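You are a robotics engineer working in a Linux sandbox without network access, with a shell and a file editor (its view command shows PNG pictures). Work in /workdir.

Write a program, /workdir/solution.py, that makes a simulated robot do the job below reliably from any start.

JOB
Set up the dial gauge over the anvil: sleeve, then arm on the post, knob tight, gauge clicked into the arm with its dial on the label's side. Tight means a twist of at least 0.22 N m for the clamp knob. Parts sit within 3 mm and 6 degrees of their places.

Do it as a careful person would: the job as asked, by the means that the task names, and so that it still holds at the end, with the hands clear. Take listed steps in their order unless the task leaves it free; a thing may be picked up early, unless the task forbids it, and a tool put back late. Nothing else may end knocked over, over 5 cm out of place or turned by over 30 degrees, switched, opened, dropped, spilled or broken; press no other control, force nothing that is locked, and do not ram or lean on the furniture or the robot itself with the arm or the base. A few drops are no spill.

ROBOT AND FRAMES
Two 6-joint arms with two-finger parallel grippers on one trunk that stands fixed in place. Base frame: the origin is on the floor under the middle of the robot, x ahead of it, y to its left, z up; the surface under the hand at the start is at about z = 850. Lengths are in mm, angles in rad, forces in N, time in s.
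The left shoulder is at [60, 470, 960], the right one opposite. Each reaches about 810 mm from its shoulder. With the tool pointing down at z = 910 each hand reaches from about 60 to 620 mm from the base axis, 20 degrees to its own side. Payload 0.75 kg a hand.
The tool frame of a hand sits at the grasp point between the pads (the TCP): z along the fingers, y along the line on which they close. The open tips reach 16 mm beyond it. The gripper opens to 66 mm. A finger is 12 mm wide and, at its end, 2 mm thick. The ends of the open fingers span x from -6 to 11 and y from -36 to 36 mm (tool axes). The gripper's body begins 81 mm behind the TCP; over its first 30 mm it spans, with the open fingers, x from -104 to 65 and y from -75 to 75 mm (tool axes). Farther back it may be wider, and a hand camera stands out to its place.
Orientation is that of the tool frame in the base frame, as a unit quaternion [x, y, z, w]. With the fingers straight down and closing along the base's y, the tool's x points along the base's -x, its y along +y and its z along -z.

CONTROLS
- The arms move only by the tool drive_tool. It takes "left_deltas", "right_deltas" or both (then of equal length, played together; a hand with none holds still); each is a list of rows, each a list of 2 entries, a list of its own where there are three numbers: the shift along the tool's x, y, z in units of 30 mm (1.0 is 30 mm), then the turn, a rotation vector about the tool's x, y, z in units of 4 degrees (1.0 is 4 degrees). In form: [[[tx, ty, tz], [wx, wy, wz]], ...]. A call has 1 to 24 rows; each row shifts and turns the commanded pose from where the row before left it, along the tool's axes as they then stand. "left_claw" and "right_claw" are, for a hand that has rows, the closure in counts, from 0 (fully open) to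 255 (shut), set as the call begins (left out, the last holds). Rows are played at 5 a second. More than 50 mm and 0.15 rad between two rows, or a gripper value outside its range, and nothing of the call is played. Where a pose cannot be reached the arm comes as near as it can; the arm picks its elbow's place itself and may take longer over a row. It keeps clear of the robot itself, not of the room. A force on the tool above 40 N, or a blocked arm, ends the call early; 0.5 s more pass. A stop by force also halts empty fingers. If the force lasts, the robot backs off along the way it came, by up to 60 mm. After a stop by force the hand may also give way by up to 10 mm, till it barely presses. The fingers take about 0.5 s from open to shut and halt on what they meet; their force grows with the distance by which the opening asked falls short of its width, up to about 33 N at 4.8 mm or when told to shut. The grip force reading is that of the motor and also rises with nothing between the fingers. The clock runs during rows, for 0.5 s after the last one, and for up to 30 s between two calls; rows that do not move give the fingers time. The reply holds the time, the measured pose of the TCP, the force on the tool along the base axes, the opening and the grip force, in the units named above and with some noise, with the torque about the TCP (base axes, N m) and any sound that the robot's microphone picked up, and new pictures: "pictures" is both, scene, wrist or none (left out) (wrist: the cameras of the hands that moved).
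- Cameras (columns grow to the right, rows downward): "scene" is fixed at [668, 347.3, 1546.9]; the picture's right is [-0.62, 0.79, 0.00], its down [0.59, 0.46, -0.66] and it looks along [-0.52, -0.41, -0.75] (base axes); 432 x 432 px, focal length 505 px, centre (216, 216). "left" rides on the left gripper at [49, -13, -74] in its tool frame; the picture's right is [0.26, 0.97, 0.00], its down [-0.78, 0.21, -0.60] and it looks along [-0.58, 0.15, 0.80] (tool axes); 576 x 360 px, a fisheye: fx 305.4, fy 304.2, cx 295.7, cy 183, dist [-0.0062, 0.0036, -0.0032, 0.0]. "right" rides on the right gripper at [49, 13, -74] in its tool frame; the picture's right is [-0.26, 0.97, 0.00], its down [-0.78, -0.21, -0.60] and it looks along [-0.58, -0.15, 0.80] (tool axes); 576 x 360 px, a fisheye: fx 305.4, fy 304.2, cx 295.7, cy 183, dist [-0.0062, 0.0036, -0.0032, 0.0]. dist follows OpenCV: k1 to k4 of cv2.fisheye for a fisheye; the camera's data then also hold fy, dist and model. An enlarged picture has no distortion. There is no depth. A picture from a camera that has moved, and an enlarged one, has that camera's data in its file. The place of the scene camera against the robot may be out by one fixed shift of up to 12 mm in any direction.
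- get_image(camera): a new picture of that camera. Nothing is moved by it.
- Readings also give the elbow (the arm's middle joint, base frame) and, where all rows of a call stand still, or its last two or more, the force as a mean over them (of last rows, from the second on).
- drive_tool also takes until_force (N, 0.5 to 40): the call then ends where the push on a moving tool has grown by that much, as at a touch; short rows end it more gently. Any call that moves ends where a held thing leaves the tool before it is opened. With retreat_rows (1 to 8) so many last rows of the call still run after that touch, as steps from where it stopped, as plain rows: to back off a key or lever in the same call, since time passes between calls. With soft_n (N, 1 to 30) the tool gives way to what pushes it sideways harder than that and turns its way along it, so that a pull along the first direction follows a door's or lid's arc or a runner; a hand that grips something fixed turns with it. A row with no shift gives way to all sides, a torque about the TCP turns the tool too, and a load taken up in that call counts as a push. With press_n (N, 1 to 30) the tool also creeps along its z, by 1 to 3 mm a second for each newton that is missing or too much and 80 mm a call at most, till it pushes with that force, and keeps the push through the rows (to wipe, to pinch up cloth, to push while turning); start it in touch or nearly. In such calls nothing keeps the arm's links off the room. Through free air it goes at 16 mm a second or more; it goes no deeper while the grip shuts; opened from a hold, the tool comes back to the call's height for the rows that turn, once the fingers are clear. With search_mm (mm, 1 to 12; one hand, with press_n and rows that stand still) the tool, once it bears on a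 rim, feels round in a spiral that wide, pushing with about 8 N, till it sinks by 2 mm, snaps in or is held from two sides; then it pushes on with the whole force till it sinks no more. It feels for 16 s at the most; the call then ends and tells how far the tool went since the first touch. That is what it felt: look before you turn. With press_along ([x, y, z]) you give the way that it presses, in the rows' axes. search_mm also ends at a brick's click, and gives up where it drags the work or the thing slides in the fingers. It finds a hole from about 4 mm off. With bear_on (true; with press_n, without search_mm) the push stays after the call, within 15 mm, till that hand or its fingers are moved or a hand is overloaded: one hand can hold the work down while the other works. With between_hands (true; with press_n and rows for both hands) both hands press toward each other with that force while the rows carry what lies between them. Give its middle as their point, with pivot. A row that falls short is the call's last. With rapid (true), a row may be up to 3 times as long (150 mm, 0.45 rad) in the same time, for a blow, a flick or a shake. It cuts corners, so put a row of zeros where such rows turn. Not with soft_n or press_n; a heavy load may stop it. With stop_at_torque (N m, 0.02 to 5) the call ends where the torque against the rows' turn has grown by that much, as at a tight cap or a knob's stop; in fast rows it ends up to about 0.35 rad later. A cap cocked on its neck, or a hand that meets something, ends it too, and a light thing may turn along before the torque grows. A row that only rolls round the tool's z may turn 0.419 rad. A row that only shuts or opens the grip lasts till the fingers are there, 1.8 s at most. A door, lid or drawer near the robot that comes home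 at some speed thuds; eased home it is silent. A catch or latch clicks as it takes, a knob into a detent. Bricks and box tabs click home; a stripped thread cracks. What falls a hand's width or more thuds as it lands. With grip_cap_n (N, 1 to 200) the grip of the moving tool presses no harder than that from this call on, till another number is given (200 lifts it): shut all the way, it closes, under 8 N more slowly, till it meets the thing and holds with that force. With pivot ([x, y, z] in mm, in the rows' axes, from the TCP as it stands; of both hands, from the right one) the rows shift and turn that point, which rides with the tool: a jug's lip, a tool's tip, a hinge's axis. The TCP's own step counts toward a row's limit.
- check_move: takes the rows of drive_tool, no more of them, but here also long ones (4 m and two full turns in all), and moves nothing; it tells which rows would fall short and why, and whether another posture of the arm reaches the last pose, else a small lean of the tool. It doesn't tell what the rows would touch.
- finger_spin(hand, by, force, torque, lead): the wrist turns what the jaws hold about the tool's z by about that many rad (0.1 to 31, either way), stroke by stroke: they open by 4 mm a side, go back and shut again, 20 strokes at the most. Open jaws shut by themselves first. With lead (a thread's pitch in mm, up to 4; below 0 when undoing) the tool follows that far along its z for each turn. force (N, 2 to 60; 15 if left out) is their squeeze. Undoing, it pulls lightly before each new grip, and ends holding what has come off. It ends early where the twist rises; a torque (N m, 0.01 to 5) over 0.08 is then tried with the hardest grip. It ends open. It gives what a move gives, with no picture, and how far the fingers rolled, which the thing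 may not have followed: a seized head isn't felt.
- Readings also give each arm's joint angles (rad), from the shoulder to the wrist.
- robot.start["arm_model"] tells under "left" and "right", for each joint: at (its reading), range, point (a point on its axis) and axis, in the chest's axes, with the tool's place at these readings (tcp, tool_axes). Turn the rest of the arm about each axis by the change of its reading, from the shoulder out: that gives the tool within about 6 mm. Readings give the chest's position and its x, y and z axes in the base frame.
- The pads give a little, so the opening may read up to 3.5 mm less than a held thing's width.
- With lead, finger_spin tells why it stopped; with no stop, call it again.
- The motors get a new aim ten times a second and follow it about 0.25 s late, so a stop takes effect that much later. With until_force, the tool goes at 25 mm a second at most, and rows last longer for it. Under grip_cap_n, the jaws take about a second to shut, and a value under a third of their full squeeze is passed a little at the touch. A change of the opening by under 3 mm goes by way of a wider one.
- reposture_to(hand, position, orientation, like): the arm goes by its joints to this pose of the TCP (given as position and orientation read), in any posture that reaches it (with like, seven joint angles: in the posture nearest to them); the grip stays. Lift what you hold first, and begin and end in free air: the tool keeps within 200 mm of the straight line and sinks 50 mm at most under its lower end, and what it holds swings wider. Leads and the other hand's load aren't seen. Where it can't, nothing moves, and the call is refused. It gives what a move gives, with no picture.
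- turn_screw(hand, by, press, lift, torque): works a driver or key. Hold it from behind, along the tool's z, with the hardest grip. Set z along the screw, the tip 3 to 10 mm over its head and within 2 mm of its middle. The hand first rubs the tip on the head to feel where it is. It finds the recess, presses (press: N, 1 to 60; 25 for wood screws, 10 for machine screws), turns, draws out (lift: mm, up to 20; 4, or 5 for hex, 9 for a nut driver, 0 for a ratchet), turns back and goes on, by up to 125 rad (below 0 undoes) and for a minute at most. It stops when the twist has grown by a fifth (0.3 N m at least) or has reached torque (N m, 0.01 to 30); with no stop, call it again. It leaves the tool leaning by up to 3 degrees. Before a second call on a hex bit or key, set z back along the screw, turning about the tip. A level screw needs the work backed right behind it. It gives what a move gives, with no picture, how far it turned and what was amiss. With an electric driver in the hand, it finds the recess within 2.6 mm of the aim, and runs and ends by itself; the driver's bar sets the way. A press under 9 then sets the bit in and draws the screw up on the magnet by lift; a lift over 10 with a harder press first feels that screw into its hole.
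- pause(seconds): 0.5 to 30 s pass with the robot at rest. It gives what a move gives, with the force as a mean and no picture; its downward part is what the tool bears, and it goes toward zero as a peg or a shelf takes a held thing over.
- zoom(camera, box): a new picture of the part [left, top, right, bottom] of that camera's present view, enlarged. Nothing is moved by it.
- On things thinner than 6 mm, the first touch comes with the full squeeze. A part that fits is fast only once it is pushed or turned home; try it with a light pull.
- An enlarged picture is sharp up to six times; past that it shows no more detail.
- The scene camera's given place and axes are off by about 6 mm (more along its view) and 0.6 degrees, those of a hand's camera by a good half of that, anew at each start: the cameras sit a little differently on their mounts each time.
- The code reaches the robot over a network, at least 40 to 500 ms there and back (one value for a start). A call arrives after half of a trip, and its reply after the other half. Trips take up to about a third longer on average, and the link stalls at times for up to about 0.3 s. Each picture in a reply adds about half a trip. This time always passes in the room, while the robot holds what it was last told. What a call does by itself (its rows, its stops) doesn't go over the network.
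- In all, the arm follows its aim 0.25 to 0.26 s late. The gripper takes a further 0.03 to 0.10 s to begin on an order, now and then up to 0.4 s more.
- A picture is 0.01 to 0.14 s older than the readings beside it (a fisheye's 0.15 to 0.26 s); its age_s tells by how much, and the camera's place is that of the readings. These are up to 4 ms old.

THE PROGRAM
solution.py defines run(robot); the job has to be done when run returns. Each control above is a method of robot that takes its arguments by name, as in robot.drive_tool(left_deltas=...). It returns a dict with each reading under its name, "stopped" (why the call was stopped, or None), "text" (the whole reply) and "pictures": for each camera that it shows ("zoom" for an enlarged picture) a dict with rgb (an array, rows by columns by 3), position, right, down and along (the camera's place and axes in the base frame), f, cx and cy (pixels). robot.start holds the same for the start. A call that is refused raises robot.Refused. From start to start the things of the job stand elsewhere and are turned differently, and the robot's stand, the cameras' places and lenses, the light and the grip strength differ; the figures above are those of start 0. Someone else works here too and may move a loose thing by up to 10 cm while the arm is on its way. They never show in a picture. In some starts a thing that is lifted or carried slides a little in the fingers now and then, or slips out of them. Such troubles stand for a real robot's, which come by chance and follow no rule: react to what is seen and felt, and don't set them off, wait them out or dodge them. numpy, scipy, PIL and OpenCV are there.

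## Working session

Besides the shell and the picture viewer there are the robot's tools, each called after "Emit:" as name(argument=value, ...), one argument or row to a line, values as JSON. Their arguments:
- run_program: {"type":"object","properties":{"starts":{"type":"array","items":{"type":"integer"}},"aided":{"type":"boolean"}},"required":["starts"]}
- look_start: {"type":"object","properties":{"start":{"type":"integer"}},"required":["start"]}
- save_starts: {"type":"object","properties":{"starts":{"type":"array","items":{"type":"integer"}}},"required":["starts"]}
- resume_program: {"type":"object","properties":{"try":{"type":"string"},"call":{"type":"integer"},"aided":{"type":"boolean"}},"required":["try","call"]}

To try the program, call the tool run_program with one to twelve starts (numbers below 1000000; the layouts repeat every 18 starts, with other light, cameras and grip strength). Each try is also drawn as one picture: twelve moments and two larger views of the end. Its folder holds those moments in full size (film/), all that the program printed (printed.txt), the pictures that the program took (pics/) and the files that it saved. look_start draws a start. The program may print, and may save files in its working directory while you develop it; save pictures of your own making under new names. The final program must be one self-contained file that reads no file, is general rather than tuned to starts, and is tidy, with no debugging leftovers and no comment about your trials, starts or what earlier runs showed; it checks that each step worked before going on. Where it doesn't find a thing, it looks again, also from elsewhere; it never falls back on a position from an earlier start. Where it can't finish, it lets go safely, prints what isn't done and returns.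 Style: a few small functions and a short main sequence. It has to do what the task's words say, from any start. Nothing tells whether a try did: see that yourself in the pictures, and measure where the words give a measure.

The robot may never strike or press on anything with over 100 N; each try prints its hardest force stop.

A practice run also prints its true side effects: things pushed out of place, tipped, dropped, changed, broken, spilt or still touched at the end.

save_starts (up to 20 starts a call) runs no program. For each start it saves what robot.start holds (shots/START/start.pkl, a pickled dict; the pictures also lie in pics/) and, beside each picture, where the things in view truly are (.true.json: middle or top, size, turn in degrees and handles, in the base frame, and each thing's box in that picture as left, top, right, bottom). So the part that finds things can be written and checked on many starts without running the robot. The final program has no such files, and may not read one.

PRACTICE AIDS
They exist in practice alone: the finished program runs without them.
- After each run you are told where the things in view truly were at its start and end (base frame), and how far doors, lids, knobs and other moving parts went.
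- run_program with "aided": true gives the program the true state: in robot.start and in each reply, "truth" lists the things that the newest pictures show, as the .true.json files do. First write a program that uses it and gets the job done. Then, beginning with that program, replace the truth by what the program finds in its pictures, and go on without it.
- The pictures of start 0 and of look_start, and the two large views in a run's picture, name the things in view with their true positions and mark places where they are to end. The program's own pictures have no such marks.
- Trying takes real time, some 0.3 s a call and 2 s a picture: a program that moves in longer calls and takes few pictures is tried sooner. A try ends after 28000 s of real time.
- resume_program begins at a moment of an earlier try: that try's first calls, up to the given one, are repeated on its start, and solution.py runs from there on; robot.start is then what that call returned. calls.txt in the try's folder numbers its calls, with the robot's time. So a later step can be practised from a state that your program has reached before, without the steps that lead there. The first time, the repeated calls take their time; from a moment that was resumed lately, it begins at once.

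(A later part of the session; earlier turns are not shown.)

```bash
cd /workdir && cat build.sh && wc -l src/*.py dev/*.py && cat src/a_head.py src/b_kin.py
```

```text
cd /workdir; cat $(ls src/*.py | LC_ALL=C sort) > dev/main.py
    20 src/a_head.py
    79 src/b_kin.py
   275 src/c_vis.py
    82 src/d_things.py
   161 src/e_hand.py
   107 src/f_look.py
   140 src/f_m_find.py
   119 src/g_plan.py
    59 src/h_steps.py
    51 dev/ba.py
    21 dev/det1.py
    35 dev/det2.py
    21 dev/det3.py
    26 dev/det4.py
    19 dev/det5.py
    23 dev/det6.py
    27 dev/det7.py
    78 dev/devrun.py
    10 dev/draw.py
    22 dev/err1.py
    44 dev/fing.py
    10 dev/fr1.py
    12 dev/fr2.py
    28 dev/hand1.py
    83 dev/kin.py
  1042 dev/main.py
    17 dev/meas0.py
    16 dev/meas1.py
    36 dev/models0.py
     6 dev/ovs.py
    22 dev/plan1.py
    16 dev/plan2.py
    26 dev/plan3.py
    62 dev/rig0.py
    15 dev/sheet.py
    10 dev/sol_lookouts.py
     8 dev/v1.py
   245 dev/vis.py
  3073 total
"""Set up the dial gauge over the anvil: sleeve, arm, clamp knob, gauge.

The things are found by fitting models of them to the edges in the hand cameras' pictures. Lengths are in mm,
angles in rad, and poses are 4 x 4 frames.
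"""
from collections import namedtuple
from copy import copy
from functools import lru_cache
from itertools import product

import cv2
import numpy as np
from scipy.spatial import ConvexHull, cKDTree
from scipy.spatial.transform import Rotation


class Trouble(Exception):
    """A step did not work."""


# ---------------------------------------------------------------- frames

X, Y, Z = np.eye(3)


def unit(v):
    return v / np.maximum(np.linalg.norm(v, axis=-1, keepdims=True), 1e-12)


def frame(rot=np.eye(3), at=(0, 0, 0)):
    t = np.eye(4)
    t[:3, :3], t[:3, 3] = rot, at
    return t


def shift(x=0.0, y=0.0, z=0.0):
    return frame(at=(x, y, z))


def turn(axis, angle):
    c, s = np.cos(angle), np.sin(angle)
    x, y, z = axis
    return frame(c * np.eye(3) + s * np.array([[0, -z, y], [z, 0, -x], [-y, x, 0]])
                 + (1 - c) * np.outer(axis, axis))


def inv(t):
    return frame(t[:3, :3].T, -t[:3, :3].T @ t[:3, 3])


def apply(t, points):
    return np.asarray(points, float) @ t[:3, :3].T + t[:3, 3]


def motion(step):
    """The frame of a shift and a rotation vector (six numbers)."""
    return frame(Rotation.from_rotvec(step[3:]).as_matrix(), step[:3])


def step_of(t):
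    return np.r_[t[:3, 3], Rotation.from_matrix(t[:3, :3]).as_rotvec()]


def wrap(angle):
    return (angle + np.pi) % (2 * np.pi) - np.pi


def yaw_of(t):
    return np.arctan2(t[1, 0], t[0, 0])


# ---------------------------------------------------------------- arm kinematics

SHOULDER = {"left": np.array([60.0, 470, 960]), "right": np.array([60.0, -470, 960])}
ELBOW_OFFSET, UPPER_ARM, FOREARM, WRIST = 59.55, 300.0, 300.0, 199.75
JOINT_LOW = np.array([-3.0, -1.7, 0.40, -2.9, -1.75, -2.95])
JOINT_HIGH = np.array([3.0, 1.18, 2.9, 2.9, 2.13, 2.95])


def forward(side, q):
    return (frame(at=SHOULDER[side]) @ turn(Z, q[0]) @ turn(Y, q[1]) @ shift(ELBOW_OFFSET, 0, UPPER_ARM)
            @ turn(Y, q[2]) @ shift(z=FOREARM) @ turn(Z, q[3]) @ turn(Y, q[4]) @ turn(Z, q[5]) @ shift(z=WRIST))


def inverse(side, pose):
    """Joint angles for a tool pose (elbow up, wrist bent down); a pose out of reach gets a straight elbow."""
    w = pose[:3, 3] - WRIST * pose[:3, 2] - SHOULDER[side]
    upper, lean = np.hypot(ELBOW_OFFSET, UPPER_ARM), np.arctan2(ELBOW_OFFSET, UPPER_ARM)
    bend = np.arccos(np.clip((w @ w - upper ** 2 - FOREARM ** 2) / (2 * upper * FOREARM), -1, 1))
    waist = np.arctan2(w[1], w[0])
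    lift = (np.arctan2(np.hypot(w[0], w[1]), w[2]) - lean
            - np.arctan2(FOREARM * np.sin(bend), upper + FOREARM * np.cos(bend)))
    r = (turn(Z, waist) @ turn(Y, lift + lean + bend))[:3, :3].T @ pose[:3, :3]
    return np.array([waist, lift, bend + lean, np.arctan2(r[1, 2], r[0, 2]),
                     np.arccos(np.clip(r[2, 2], -1, 1)), np.arctan2(r[2, 1], -r[2, 0])])


def joint_margin(q):
    return min((q - JOINT_LOW).min(), (JOINT_HIGH - q).min(), q[4] - 0.25)
```

```bash
cd /workdir && cat src/c_vis.py src/d_things.py
```

```text
# ---------------------------------------------------------------- shapes

# Each finish: brightness and yellowness against the bench top (log ratios), and how far its brightness can be trusted.
FINISH = {"bench": (0.0, 0.0, 0.35), "dark": (-1.3, 0.0, 0.3), "hole": (-1.8, 0.0, 0.5), "steel": (-0.2, 0.0, 0.55),
          "white": (0.1, 0.0, 0.2), "yellow": (-0.6, 1.2, 0.5), "blue": (-0.7, -0.7, 0.4), "wood": (-0.4, 0.6, 0.4)}


def edge_points(edges, place):
    """Points along edges (two ends, two face normals, whether the faces blend), with what their edge has."""
    p, q, f, g, smooth = (np.array(v) for v in zip(*edges))
    counts = np.maximum(1, (np.linalg.norm(q - p, axis=1) / 1.5 + 0.37).astype(int))
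    k = np.repeat(np.arange(len(p)), counts)
    share = np.concatenate([(np.arange(n) + 0.5) / n for n in counts])
    rot = place[:3, :3].T
    return apply(place, p[k] + share[:, None] * (q - p)[k]), unit(q - p)[k] @ rot, np.stack([f, g], 1)[k] @ rot, smooth[k]


class Solid:
    """A prism along the z of its place, perhaps with a chamfered hole: points on its edges, and what it hides."""

    def __init__(self, outline, low, high, finish, place=np.eye(4), hole=None, chamfer=0.0, glossy=False):
        self.low, self.high, self.finish, self.local = low, high, FINISH[finish], inv(place)
        loops = [np.asarray(outline, float)] + ([] if hole is None else [np.asarray(hole, float)[::-1]])
        self.corners = np.vstack(loops)
        self.sides = np.vstack([np.roll(loop, -1, 0) - loop for loop in loops])
        edges = []
        for loop, sunk in zip(loops, (0, chamfer)):
            a = np.c_[loop, np.zeros(len(loop))]
            b = np.roll(a, -1, 0)
            normals = unit(np.cross(b - a, Z))
            mouth = a.mean(0) + (a - a.mean(0)) * (1 + sunk / abs((a[0] - a.mean(0)) @ normals[0])) + high * Z
            for i, n in enumerate(normals):
                edges.append((a[i] + (high - sunk) * Z, b[i] + (high - sunk) * Z, n, Z, False))
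                if sunk:
                    edges.append((mouth[i - 1], mouth[i], Z, Z, False))
                if high - low > 1:
                    edges.append((a[i] + low * Z, b[i] + low * Z, n, -Z, False))
                    edges.append((a[i] + low * Z, a[i] + (high - sunk) * Z, n, normals[i - 1], n @ normals[i - 1] > 0.5))
        self.points, self.tangents, self.faces, self.smooth = edge_points(edges, place)
        self.glossy = np.full(len(self.points), glossy)

    def moved(self, pose):
        solid = copy(self)
        solid.local, solid.points = self.local @ inv(pose), apply(pose, self.points)
        solid.tangents, solid.faces = self.tangents @ pose[:3, :3].T, self.faces @ pose[:3, :3].T
        return solid

    def entry(self, eye, rays):
        """Where along each ray it enters the solid (inf for a miss)."""
        eye, rays = apply(self.local, eye), rays @ self.local[:3, :3].T + 1e-9
        to, across = self.corners - eye[:2], self.sides[:, ::-1] * (1, -1)
        rate = rays[:, :2] @ across.T
        wall = (to * across).sum(1) / rate
        share = (np.outer(rays[:, 1], to[:, 0]) - np.outer(rays[:, 0], to[:, 1])) / rate
        crossed, height = (share >= 0) & (share < 1), eye[2] + wall * rays[:, 2:]
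        cap = (np.where(rays[:, 2] < 0, self.high, self.low) - eye[2]) / rays[:, 2]
        on_cap = ((crossed & (wall > cap[:, None])).sum(1) % 2 == 1) & (cap > 0)
        on_wall = crossed & (wall > 0) & (height > self.low) & (height < self.high)
        return np.minimum(np.where(on_cap, cap, np.inf), np.where(on_wall, wall, np.inf).min(1))


class Lump:
    """The convex hull of some points, to be used like a Solid."""

    def __init__(self, corners, finish):
        hull, self.finish = ConvexHull(corners), FINISH[finish]
        self.corners, self.planes = hull.points, hull.equations
        edges = [(*hull.points[np.intersect1d(hull.simplices[i], hull.simplices[j])], self.planes[i, :3], self.planes[j, :3], True)
                 for i, near in enumerate(hull.neighbors) for j in near if i < j and self.planes[i, :3] @ self.planes[j, :3] < 0.999]
        self.points, self.tangents, self.faces, self.smooth = edge_points(edges, np.eye(4))
        self.glossy = np.full(len(self.points), False)

    def entry(self, eye, rays):
        rate = rays @ self.planes[:, :3].T + 1e-12
        t = -(self.planes[:, :3] @ eye + self.planes[:, 3]) / rate
        first = np.where(rate < 0, t, -np.inf).max(1)
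        return np.where((first > 0) & (first < np.where(rate > 0, t, np.inf).min(1)), first, np.inf)

    def distance(self, points):
        return (points @ self.planes[:, :3].T + self.planes[:, 3]).max(1).min(initial=np.inf)


def circle(radius, x=0.0, y=0.0, lobes=0, depth=0.0):
    n = 70 if radius > 10 else 36
    a = np.arange(n) * 2 * np.pi / n
    r = radius - depth * (1 - np.cos(lobes * a)) / 2
    return np.c_[x + r * np.cos(a), y + r * np.sin(a)]


def rectangle(x0, x1, y0, y1):
    return [(x0, y0), (x1, y0), (x1, y1), (x0, y1)]


class Shape:
    def __init__(self, *solids):
        self.solids = solids
        for name in ("points", "tangents", "faces", "smooth", "glossy"):
            setattr(self, name, np.concatenate([getattr(s, name) for s in solids]))


# ---------------------------------------------------------------- pictures

class View:
    """An enlarged picture with its camera."""

    def __init__(self, picture):
        self.rgb = picture["rgb"]
        axes = np.column_stack([picture["right"], picture["down"], picture["along"]])
        self.pose = frame(Rotation.from_matrix(axes).as_matrix(), picture["position"])
        self.f, self.centre = picture["f"], np.array([picture["cx"], picture["cy"]]) - 0.5
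        r, g, b = self.rgb.astype(np.float32).transpose(2, 0, 1) + 12
        light = (r + g + b) / 3
        self.tone = np.dstack([light, (r + g) / 2 - b]) / cv2.GaussianBlur(light, (0, 0), 25)[..., None]
        self.blurred = {}

    def project(self, points):
        return self.centre + self.f * points[..., :2] / np.maximum(points[..., 2:], 1e-3)

    def rays(self, pixels):
        return np.concatenate([(pixels - self.centre) / self.f, np.ones(pixels.shape[:-1] + (1,))], -1)

    def holds(self, pixels, rim=3):
        return ((pixels > rim) & (pixels < np.array(self.rgb.shape[1::-1]) - 1 - rim)).all(-1)

    def sample(self, pixels, blur):
        if blur not in self.blurred:
            self.blurred[blur] = cv2.GaussianBlur(self.tone, (0, 0), blur)
        p = pixels.astype(np.float32)
        return cv2.remap(self.blurred[blur], p[..., 0], p[..., 1], cv2.INTER_LINEAR, borderMode=cv2.BORDER_REPLICATE)


def first_hits(things, rays):
    """For rays from the camera: the depth, the finish and the number of the first of the things that each meets."""
    depth, finish = np.full(len(rays), np.inf), np.tile(FINISH["bench"], (len(rays), 1))
    which = np.full(len(rays), -1)
    for k, (shape, pose) in enumerate(things):
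        eye, turned = inv(pose)[:3, 3], rays @ pose[:3, :3]
        for solid in shape.solids:
            t = solid.entry(eye, turned)
            nearer = t < depth
            depth[nearer], finish[nearer], which[nearer] = t[nearer], solid.finish, k
    return depth, finish, which


class Edges:
    """The edge points of a shape that a view shows, and the step in tone to be expected at each."""

    def __init__(self, view, shape, pose, others=(), most=500):
        # A glossy face that is seen at a flat angle mirrors the bench and shows no edge of its own.
        facing = np.einsum("nij,nj->ni", shape.faces, unit(inv(pose)[:3, 3] - shape.points)) > 0.4 * shape.glossy[:, None]
        points = apply(pose, shape.points)
        keep = np.flatnonzero(np.where(shape.smooth, facing[:, 0] != facing[:, 1], facing.any(1))
                              & (points[:, 2] > 15) & view.holds(view.project(points)))
        keep = keep[np.linspace(0, len(keep) - 1, min(most, len(keep))).astype(int)]
        self.view, self.points, self.tangents = view, shape.points[keep], shape.tangents[keep]
        points, pixels, normals = self.placed(pose)
        rays = view.rays(np.vstack([pixels + 1.5 * normals, pixels - 1.5 * normals]))
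        depth, finish, _ = (v.reshape(2, len(keep), *v.shape[1:]) for v in first_hits([(shape, pose), *others], rays))
        before = (points[:, 2] - 1.0 - depth) * view.f / points[:, 2]
        seen = (before.max(0) < 12) & (before.min(0) < 1.5)
        if others:
            rays = view.rays(np.vstack([pixels + k * normals for k in (-8, 8)]))
            seen &= first_hits(others, rays)[0].reshape(2, -1).min(0) > points[:, 2]
        step = finish[0, :, :2] - finish[1, :, :2]
        step[np.abs(step[:, 0]) < finish[:, :, 2].sum(0), 0] = 0
        step[:, 0] *= np.where(step[:, 1] == 0, 1, 0.3)
        self.points, self.tangents, self.step = self.points[seen], self.tangents[seen], unit(step[seen])
        self.signed = self.step.any(1)

    def placed(self, pose):
        points = apply(pose, self.points)
        pixels = self.view.project(points)
        along = unit(self.view.project(points + 0.1 * self.tangents @ pose[:3, :3].T) - pixels)
        return points, pixels, np.c_[along[:, 1], -along[:, 0]]

    def strength(self, pixels, normals, reach):
        """How well the picture shows each expected step, at places up to reach pixels to either side."""
        stride = max(0.5, reach / 10)
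        offsets = np.arange(-round(reach / stride) - 2, round(reach / stride) + 3) * stride
        tone = self.view.sample(pixels[:, None] + offsets[:, None] * normals[:, None], max(0.9, 0.8 * stride))
        slope = (tone[:, 2:] - tone[:, :-2]) * max(1.0, 0.9 / stride)
        signed = np.maximum((slope * self.step[:, None]).sum(2), 0)
        return offsets[1:-1], np.where(self.signed[:, None], signed, np.abs(slope[..., 0]))

    def match(self, pose, reach):
        """For each point: how far off the picture's edge lies, its weight, and how a change of pose moves the point."""
        points, pixels, normals = self.placed(pose)
        offsets, strength = self.strength(pixels, normals, reach)
        before, peak, after = strength[:, :-2], strength[:, 1:-1], strength[:, 2:]
        merit = np.where((peak >= before) & (peak > after), np.sqrt(peak), 0) * np.exp(-0.7 * (offsets[1:-1] / reach) ** 2)
        at = np.arange(len(points)), merit.argmax(1)
        bend = np.minimum(before[at] - 2 * peak[at] + after[at], -1e-9)
        off = offsets[1:-1][at[1]] + np.clip((before[at] - after[at]) / bend / 2, -0.5, 0.5) * (offsets[1] - offsets[0])
        weight = np.clip(peak[at] / 0.12 - 0.15, 0, 1) * (merit[at] > 0) * np.where(self.signed, 1, 0.5)
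        pull = np.c_[normals, -(normals * points[:, :2]).sum(1) / points[:, 2]] * self.view.f / points[:, 2:]
        pull = pull @ pose[:3, :3]
        return off, weight, np.c_[pull, np.cross(self.points, pull)]

    def agreement(self, pose, reach):
        """The share of the points that have an edge of the picture close by."""
        if len(self.points) < 15:
            return 0.0
        off, weight, _ = self.match(pose, reach)
        return (weight * np.exp(-(2 * off / reach) ** 2)).sum() / np.where(self.signed, 1, 0.5).sum()


def doubt(pose, across, up, tilt, yaw, pivot=None):
    """The prior for a pose that may be out by so many mm and degrees, along and about the room's axes at a pivot."""
    axes = np.kron(np.eye(2), pose[:3, :3])
    if pivot is not None:
        axes[:3, 3:] = np.cross(pose[:3, :3].T, pivot - pose[:3, 3]).T
    return axes.T @ np.diag(1 / np.r_[across, across, up, np.radians([tilt, tilt, yaw])] ** 2) @ axes


def fit(view, shape, guess, prior, others=(), reaches=(12, 8, 5, 3, 2)):
    """The pose of a shape in the camera's frame, drawn to the picture's edges, and the share of them that fits."""
    pose = guess
    for reach in reaches:
        edges = Edges(view, shape, pose, others)
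        if len(edges.points) < 15:
            return pose, 0.0
        for _ in range(3):
            off, weight, jacobian = edges.match(pose, reach)
            change, away = np.zeros(6), step_of(inv(guess) @ pose)
            for width in (1.0, 0.5, 0.3):
                w = weight / (1 + ((off - jacobian @ change) / (width * reach)) ** 2) ** 2 / (1 + reach ** 2 / 4)
                change = np.linalg.solve(jacobian.T @ (w[:, None] * jacobian) + prior, jacobian.T @ (w * off) - prior @ away)
            pose = pose @ motion(change)
    return pose, edges.agreement(pose, 3)


class Slopes:
    """The steps in tone of some images, for finding an outline by trying it at many shifts."""

    PAD = 70

    def __init__(self, *tones):
        slopes = [np.nan_to_num(np.dstack(np.gradient(cv2.GaussianBlur(t, (0, 0), 1.0), axis=(1, 0)))) for t in tones]
        self.slopes = [np.pad(s / (np.linalg.norm(s, axis=2, keepdims=True) + 0.04), [(self.PAD,) * 2] * 2 + [(0, 0)]) for s in slopes]
        self.known = {}

    def response(self, angle, step):
        """How much each pixel, in the best of the images, looks like a step in the direction of an angle."""
        if (angle, step) not in self.known:
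            mixes = np.kron(turn(Z, -angle)[:2, :2], step if any(step) else (1, 0))
            across, along = np.array([cv2.transform(slope, mixes) for slope in self.slopes]).transpose(3, 0, 1, 2)
            fitting = np.maximum(across, 0) ** 2 if any(step) else 0.5 * across ** 2
            self.known[angle, step] = (fitting - 0.6 * along ** 2).max(0)
        return self.known[angle, step]

    def vote(self, pixels, normals, steps, span):
        """The mean response of some edge points at shifts of up to span (columns, rows)."""
        angles = np.round(np.arctan2(normals[:, 1], normals[:, 0]) * 8 / np.pi) * np.pi / 8
        total = sum(self.response(angle, tuple(np.round(step * 2) / 2))[v:v + 2 * span[1] + 1, u:u + 2 * span[0] + 1]
                    for (u, v), angle, step in zip(np.rint(pixels).astype(int) + self.PAD - span, angles, steps))
        return total / np.where(steps.any(1), 1, 0.5).sum()


def locate(view, shape, guess, prior, others, angle):
    """As fit, for a guess that may be off by the given angle as the camera sees it."""
    edges = Edges(view, shape, guess, others, most=160)
    if len(edges.points) < 15:
        return guess, 0.0
    points, pixels, normals = edges.placed(guess)
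    shrink = float(np.clip(np.ptp(pixels, axis=0).max() / 70, 2, 6))
    tone = cv2.resize(view.tone, None, fx=1 / shrink, fy=1 / shrink, interpolation=cv2.INTER_AREA)
    span, middle, fits = min(int(angle * view.f / shrink) + 1, Slopes.PAD - 2), points.mean(0), []
    votes = Slopes(tone).vote((pixels + 0.5) / shrink - 0.5, normals, edges.step, (span, span))
    for _ in range(2):
        v, u = np.unravel_index(votes.argmax(), votes.shape)
        moved = view.rays(view.project(middle) + (np.array([u, v]) - span) * shrink) * middle[2]
        fits.append(fit(view, shape, shift(*(moved - middle)) @ guess, prior, others, (18, 12, 8, 5, 3, 2)))
        votes[max(v - 3, 0):v + 4, max(u - 3, 0):u + 4] = 0
    return max(fits, key=lambda f: f[1])


# ---------------------------------------------------------------- the things of the job

BENCH = 850.0
POST, ANVIL = 38.0, -34.0
FACING = turn(Y, -np.pi / 2)

# Stand: origin under its middle, label toward -x. Arm: origin under its square hole, bar along x.
# Gauge: origin in the middle of its body, stem down, dial toward -x.
STAND = Shape(Solid(rectangle(-42, 42, -62, 62), 0, 38.2, "dark", glossy=True),
              Solid(circle(16, 0, ANVIL), 43.9, 44.8, "steel"),
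              Solid(rectangle(-8.5, 8.5, POST - 8.5, POST + 8.5), 38.2, 90.8, "steel"),
              Solid(circle(4, 0, POST), 90.8, 103.3, "steel"),
              Solid(rectangle(12.5, 29, -45.3, 45.3), 42, 42.2, "white", FACING, glossy=True))
REST = Shape(Solid(rectangle(-32, 32, -32, 32), 0, 52, "wood"), Solid(circle(4.65), 52, 52.1, "hole"))
SLEEVE = Shape(Solid(circle(17), 0, 35, "yellow", hole=circle(12.35), chamfer=1.2))
ARM = Shape(Solid(rectangle(-15.8, 30.3, -16, 16), 0, 17.6, "blue", hole=rectangle(-9.3, 9.3, -9.3, 9.3), chamfer=1.4),
            Solid(rectangle(30.3, 83, -10.9, 10.9), 0, 17.6, "blue", hole=circle(4.2, POST - ANVIL)),
            Solid(circle(8.5, POST - ANVIL), 17.6, 17.7, "yellow", hole=circle(5.6, POST - ANVIL)))
KNOB = Shape(Solid(circle(17, lobes=7, depth=2.3), 14.1, 25.6, "dark"), Solid(circle(11), 0, 14.1, "dark"))
CASE = Shape(Solid(circle(27.1), -8.6, 7, "steel", FACING), Solid(circle(28), 7, 11, "dark", FACING),
             Solid(circle(25.3), 11, 11.2, "white", FACING))
SPINDLE = Shape(Solid(circle(7), -32.2, -26, "steel"), Solid(circle(4), -54.4, -32.2, "steel"),
                Solid(circle(1.55), -77.3, -54.4, "steel"), Solid(circle(2.6), 26, 33.9, "steel"),
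                Solid(rectangle(0, 19, -0.4, 0.4), 11.2, 11.3, "dark", FACING))
GAUGE = Shape(*CASE.solids, *SPINDLE.solids)

# Where the parts sit on the stand, and the gauge in the arm and in its rest. The arm droops till it is clamped.
SLEEVE_SEAT = shift(0, POST, 39)
ARM_SEAT = shift(0, POST, 74) @ turn(Z, -np.pi / 2)
DROOP = shift(17) @ turn(Y, 0.05) @ shift(-17)
KNOB_SEAT, THREAD, PITCH = shift(0, POST, 92), 8.5, 1.25
IN_ARM = shift(POST - ANVIL, 0, 50) @ turn(Z, np.pi / 2)
IN_REST = shift(z=84.3)

Grasp = namedtuple("Grasp", "tool width worth")
# A way to lie on the bench: the pose, the heights of the outline seen from above, and the turn after which it repeats.
Lie = namedtuple("Lie", "pose heights period")


class Thing:
    """A thing of the job: its shape, its ways to lie and to be held, the turns that leave it alike, and where it is."""

    def __init__(self, name, shape, lies, grasps=(), twins=(np.eye(4),)):
        self.name, self.lies, self.grasps, self.twins = name, lies, grasps, twins
        self.reshape(shape)
        self.pose = self.hint = None

    def reshape(self, shape):
        filled = np.vstack([s.points.mean(0) + k * (s.points - s.points.mean(0)) for s in shape.solids for k in (1, 0.5)])
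        self.shape, self.cloud = shape, filled[np.unique(np.floor(filled / 4), axis=0, return_index=True)[1]]

    def lose(self):
        if self.pose is not None:
            self.pose, self.hint = None, self.pose[:2, 3]


def leaning(place, lean, depth, flip=0, along=3.0):
    """A tool pose that comes down the z of a place and closes along its y, leaning by so many degrees."""
    return place @ turn(Y, np.radians(180 - lean)) @ turn(Z, np.radians(flip)) @ shift(-along, 0, depth)


def from_above(place, width, depth, flips=(0,)):
    return [Grasp(leaning(place, lean, depth, flip), width, -abs(lean) / 4)
            for lean in (0, 10, -10, 18, -18, 26, -26, 34, -34) for flip in flips]


def spins(count):
    return [turn(Z, k * 2 * np.pi / count) for k in range(count)]


def make_things():
    by_rim = [Grasp(leaning(turn(X, np.radians(roll)) @ FACING, lean, depth, flip), 56, depth / 3 - abs(roll) / 10)
              for roll in range(-48, 49, 12) for lean in range(-40, 221, 10) for depth in (-10.5, -2) for flip in (0, 180)]
    upright = np.eye(4)
    return [Thing("stand", STAND, [Lie(upright, (39, 0), 360)]),
            Thing("rest", REST, [Lie(upright, (52,), 90)]),
            Thing("sleeve", SLEEVE, [Lie(upright, (35,), 10)], from_above(shift(z=22), 34, -5), spins(24)),
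            Thing("arm", ARM, [Lie(upright, (18,), 360)], from_above(shift(5, 0, 11), 32, -9, (0, 180))),
            Thing("knob", KNOB, [Lie(upright, (24,), 50)], from_above(shift(z=20), 33, -6), spins(24)),
            Thing("gauge", GAUGE, [Lie(shift(z=10) @ inv(FACING), (21,), 10), Lie(shift(z=11) @ FACING, (20,), 10)], by_rim)]
```

```bash
cd /workdir && cat src/e_hand.py src/f_look.py
```

```text
# ---------------------------------------------------------------- the hands

OPEN = 66.0
PICTURE = [108, 0, 468, 360]


def finger_lumps(width, sections):
    """Both fingers between two cross-sections, each given as z, its span in x and its span outward from the pad."""
    corners = np.array([(x, width / 2 + y, z) for z, xs, ys in sections for x in xs for y in ys])
    return [Lump(corners * (1, side, 1), "dark") for side in (1, -1)]


@lru_cache(None)
def gripper(width):
    """The finger tips, the finger roots, the body and the camera, in the tool's frame."""
    tips = finger_lumps(width, [(16, (-1.3, 9.07), (0, 0.01)), (-38, (-19.75, 18.85), (4.85, 27.2))])
    roots = finger_lumps(width, [(-32, (-18, 17), (5, 24)), (-50, (-24, 31), (6, 33)), (-81, (-24, 31), (2, 42))])
    boxes = [((-104, 65), (-75, 75), (-140, -81)), ((30, 72), (-36, 36), (-100, -66))]
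    return tips + roots + [Lump(list(product(*box)), "dark") for box in boxes]


class Hand:
    """One arm. Its poses are true ones: the readings are corrected by what its camera has seen of the stand."""

    def __init__(self, robot, side):
        self.robot, self.side, self.sign = robot, side, 1 if side == "left" else -1
        self.take(robot.start)
        self.given_mount = self.mount = inv(self.read) @ View(robot.start["pictures"][side]).pose
        self.offset, self.twist, self.calibrated = np.zeros(3), np.eye(3), FITS
        self.held = self.grip = self.grasp = self.white = None
        self.restart()

    def take(self, reply):
        self.read = frame(Rotation.from_quat(reply[self.side + "_orientation"]).as_matrix(), reply[self.side + "_position"])
        self.width, self.reply = reply[self.side + "_width"], reply

    def restart(self):
        """Go on from where the hand stands."""
        self.command, self.aim = self.read, inverse(self.side, self.read)
        self.anchor, self.sense, self.bias = self.aim, np.zeros(6), np.zeros(6)

    @property
    def pose(self):
        return frame(self.twist @ self.read[:3, :3], self.read[:3, 3] + self.offset)

    def learn(self, pose, read):
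        """Take this as the true pose of the tool at a reading."""
        self.offset, self.twist = pose[:3, 3] - read[:3, 3], pose[:3, :3] @ read[:3, :3].T
        if self.held:
            self.held.pose = self.pose @ self.grip

    def joints(self, pose):
        return inverse(self.side, frame(self.twist.T @ pose[:3, :3], pose[:3, 3] - self.offset))

    def pose_at(self, joints):
        read = forward(self.side, joints)
        return frame(self.twist @ read[:3, :3], read[:3, 3] + self.offset)

    def row(self, joints):
        """The next row on the way to some joint angles. It leads each joint by the play that friction gives it."""
        going = joints - self.anchor
        moves = (going * self.sense > 0) | (np.abs(going) > 0.002)
        self.sense, self.anchor = np.where(moves, np.sign(going), self.sense), np.where(moves, joints, self.anchor)
        play = np.radians([0.27, 0.58 + 0.5 * joints[1], 0.45, 0.15, 0.17, 0.25])
        before, self.command, self.aim = self.command, forward(self.side, joints + self.bias + play * self.sense), joints
        step = step_of(inv(before) @ self.command)
        return [(step[:3] / 30).tolist(), (step[3:] / np.radians(4)).tolist()]

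    def drive(self, rows, opening=None, **options):
        options[self.side + "_deltas"] = rows
        if opening is not None:
            options[self.side + "_claw"] = int(round(255 * (1 - min(opening, OPEN) / OPEN)))
        self.take(self.robot.drive_tool(**options))
        if self.reply["stopped"]:
            self.restart()
        if self.held:
            self.held.pose = self.pose @ self.grip
            if self.width < self.grasp.width - 7:
                raise Trouble(f"the {self.held.name} slipped out of the {self.side} hand")
        return self.reply["stopped"]

    def follow(self, path, opening=None):
        for first in range(0, len(path), 24):
            stopped = self.drive([self.row(q) for q in path[first:first + 24]], opening)
            if stopped:
                raise Trouble(f"the {self.side} hand was stopped: {stopped}")

    def trim(self, gain=0.8):
        """Make up for what the joints are short of their aim."""
        self.bias = self.bias + gain * (self.aim - inverse(self.side, self.read))

    def line(self, goal, stride=12.0, opening=None):
        start = self.pose_at(self.aim)
        way = step_of(inv(start) @ goal)
        count = int(max(np.linalg.norm(way[:3]) / stride, np.linalg.norm(way[3:]) / 0.07)) + 1
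        self.follow([self.joints(start @ motion(way * (k + 1) / count)) for k in range(count)], opening)

    def settle(self, goal, within=0.8, tries=5):
        """Come to a nearby pose with each joint's play taken up the way it will turn on going down."""
        if np.linalg.norm(step_of(inv(self.pose_at(self.aim)) @ goal) * (1, 1, 1, 150, 150, 150)) > 6:
            self.line(goal)
        joints = self.joints(goal)
        back = np.radians([0.45, 0.6, 0.6, 0.5, 0.5, 0.5]) * np.where(self.joints(shift(z=-10) @ goal) > joints, 1, -1)
        for _ in range(tries):
            self.follow([joints - k * back for k in (1, 1, 0.6, 0.3, 0, 0)])
            if np.linalg.norm((self.pose - goal)[:3, 3] * (1, 1, 0.3)) < within:
                break
            self.trim(0.7)

    def lifted(self, joints, level):
        """The joint angles, with the shoulder turned back till the hand and its load are above a level."""
        points = np.vstack([lump.corners for lump in gripper(OPEN)] + ([apply(self.grip, self.held.cloud)] if self.held else []))
        while apply(self.pose_at(joints), points)[:, 2].min() < level:
            joints = joints - (0, 0.005, 0, 0, 0, 0)
        return joints

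    def travel(self, goal, level, opening=None):
        """Up to a level, across by the joints, and down to the goal."""
        start, end = self.aim, self.joints(goal)
        if joint_margin(end) < 0:
            raise Trouble(f"the {self.side} hand cannot reach its goal")
        over = [self.lifted(start + (end - start) * k, level) for k in np.linspace(0, 1, 12)]
        self.follow(self.paced([start] + over) + [over[-1]], opening)
        self.trim()
        self.follow(self.paced([over[-1], end]) + [end])
        self.trim()

    def paced(self, corners):
        """Joint angles along a path, a gentle row apart."""
        steps = np.array([step_of(inv(forward(self.side, a)) @ forward(self.side, b)) for a, b in zip(corners, corners[1:])])
        along = np.r_[0, np.cumsum(np.maximum(np.linalg.norm(steps[:, :3], axis=1) / 22, np.linalg.norm(steps[:, 3:], axis=1) / 0.11))]
        marks = np.linspace(0, along[-1], int(along[-1]) + 2)[1:]
        return list(np.array([np.interp(marks, along, q) for q in np.transpose(corners)]).T)

    def jaws(self, opening, rows=4):
        self.follow([self.aim] * rows, opening)

    def press(self, force, **options):
        """Push straight down till the tool bears with a force."""
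        self.drive([[[0, 0, 0], [0, 0, 0]]] * 3, press_n=force, press_along=(-self.pose[2, :3]).tolist(), **options)
        self.restart()

    def picture(self):
        view = View(self.robot.zoom(camera=self.side, box=PICTURE)["pictures"]["zoom"])
        self.read = view.pose @ inv(self.given_mount)
        view.pose = self.pose @ self.mount
        return view

    def fingers(self):
        """The fingers as the camera has them."""
        return Shape(*gripper(round(self.width))[:4]), inv(self.mount)

    def calibrate(self, view):
        """Find how the camera sits on its mount from a view of the open fingers."""
        lumps, given = gripper(OPEN), inv(self.given_mount)
        found, score = locate(view, Shape(*lumps[:2]), given, doubt(self.pose, 3, 3, 0.3, 0.3), [(Shape(*lumps[2:4]), given)], 0.1)
        if score > self.calibrated:
            self.mount, self.calibrated = inv(found), score
        view.pose = self.pose @ self.mount


# ---------------------------------------------------------------- looking

FITS = 0.4
CELL = 1.6
GRID = np.stack(np.meshgrid(np.arange(160, 640, CELL), np.arange(-400, 440, CELL), [BENCH], indexing="ij"), -1)[:, :, 0]


def covered(view, things):
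    """The pixels of a view that some things cover, with a little to spare."""
    mask = np.zeros(view.rgb.shape[:2], np.uint8)
    for shape, pose in things:
        for solid in shape.solids:
            points = apply(pose, solid.points)
            if (points[:, 2] > 5).sum() > 2:
                cv2.fillConvexPoly(mask, cv2.convexHull(view.project(points[points[:, 2] > 5]).astype(np.int32)), 1)
    return cv2.dilate(mask, np.ones((9, 9))) > 0


def onto_grid(view, image, hidden, height=0):
    """An image of a view, laid out on the bench's grid for what lies at the given height; nan where it isn't seen."""
    pixels = view.project(apply(inv(view.pose), GRID + height * Z)).astype(np.float32)
    image = cv2.GaussianBlur(image, (0, 0), 1.2)
    image[hidden] = np.nan
    return cv2.remap(image, pixels, None, cv2.INTER_LINEAR, borderValue=(np.nan,) * 4)


class Cell:
    """The two hands and what is known of the bench."""

    def __init__(self, robot):
        self.hands = [Hand(robot, side) for side in ("left", "right")]
        self.things = make_things()
        self.stand, self.rest, self.sleeve, self.arm, self.knob, self.gauge = self.things
        self.mounted = {}
        self.palest = self.latest = np.full(GRID.shape[:2], np.nan, np.float32)

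    def mount(self, part, place):
        """Count a part as a piece of the stand, or with no place as a thing of its own."""
        part.pose = self.stand.pose @ self.mounted.pop(part) if place is None else None
        if place is not None:
            self.mounted[part] = place
        self.stand.reshape(Shape(*STAND.solids, *(s.moved(at) for t, at in self.mounted.items() for s in t.shape.solids)))

    def others(self, thing):
        return [t for t in self.things if t is not thing and t.pose is not None]

    def obstacles(self, thing):
        return np.vstack([apply(t.pose, t.cloud) for t in self.others(thing)] + [[(400, 0, BENCH)]])

    def level(self, thing=None):
        """A height at which the hand passes over everything."""
        return max(self.obstacles(thing)[:, 2].max(), BENCH + 120) + 22

    def hiders(self, hand, view, thing):
        """What else a view may show, with its poses in the camera's frame."""
        return [(t.shape, inv(view.pose) @ t.pose) for t in self.others(thing)] + [hand.fingers()]

    def chart(self, hand, view):
        """Note how pale the bench is where a view shows it: clutter, and what lies beyond its edge, is darker."""
        pale = onto_grid(view, view.rgb.min(2).astype(np.float32), covered(view, self.hiders(hand, view, None)))
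        if hand.white is None:
            hand.white = np.nanpercentile(pale[np.linalg.norm(GRID - self.stand.pose[:3, 3], axis=2) < 150], 70)
        self.palest = np.fmax(self.palest, pale / hand.white)
        self.latest = np.where(np.isnan(pale), self.latest, pale / hand.white)

    def clutter(self):
        return GRID[::2, ::2][self.latest[::2, ::2] < 0.28] + 16 * Z

    def sight(self, hand, view, thing, prior, angle=None):
        """Where a view shows a thing that is about where it was thought to be, or None."""
        view.pose = hand.pose @ hand.mount
        guess, hiders = inv(view.pose) @ thing.pose, self.hiders(hand, view, thing)
        if len(Edges(view, thing.shape, guess, hiders).points) < 50:
            return None
        if angle:
            pose, score = locate(view, thing.shape, guess, prior, hiders, angle)
        else:
            pose, score = fit(view, thing.shape, guess, prior, hiders)
        return view.pose @ pose if score > FITS else None

    def look(self, hand):
        """A new picture, with the held thing's place in the hand brought up to date."""
        view = hand.picture()
        if hand.held:
            hand.held.pose = hand.pose @ hand.grip
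            found = self.sight(hand, view, hand.held, doubt(hand.held.pose, 3, 3, 4, 3), 0.1)
            if found is None:
                raise Trouble(f"the {hand.held.name} is not seen in the {hand.side} hand")
            hand.held.pose, hand.grip = found, inv(hand.pose) @ found
        return view

    def bearings(self, hand, view, thing, spread=(5, 5, 2, 2), angle=0.1):
        """Correct the hand's pose by a thing whose pose is known. True if the view shows it."""
        found = self.sight(hand, view, thing, doubt(thing.pose, *spread, hand.pose[:3, 3]), angle)
        if found is not None:
            hand.learn(thing.pose @ inv(found) @ hand.pose, hand.read)
            view.pose = hand.pose @ hand.mount
        return found is not None

    def track(self, hand, view, thing, spread=(8, 3, 1.5, 5), angle=0.12):
        """Correct the pose of a thing. True if the view shows it."""
        found = self.sight(hand, view, thing, doubt(thing.pose, *spread), angle)
        if found is not None:
            thing.pose = found
        return found is not None
```

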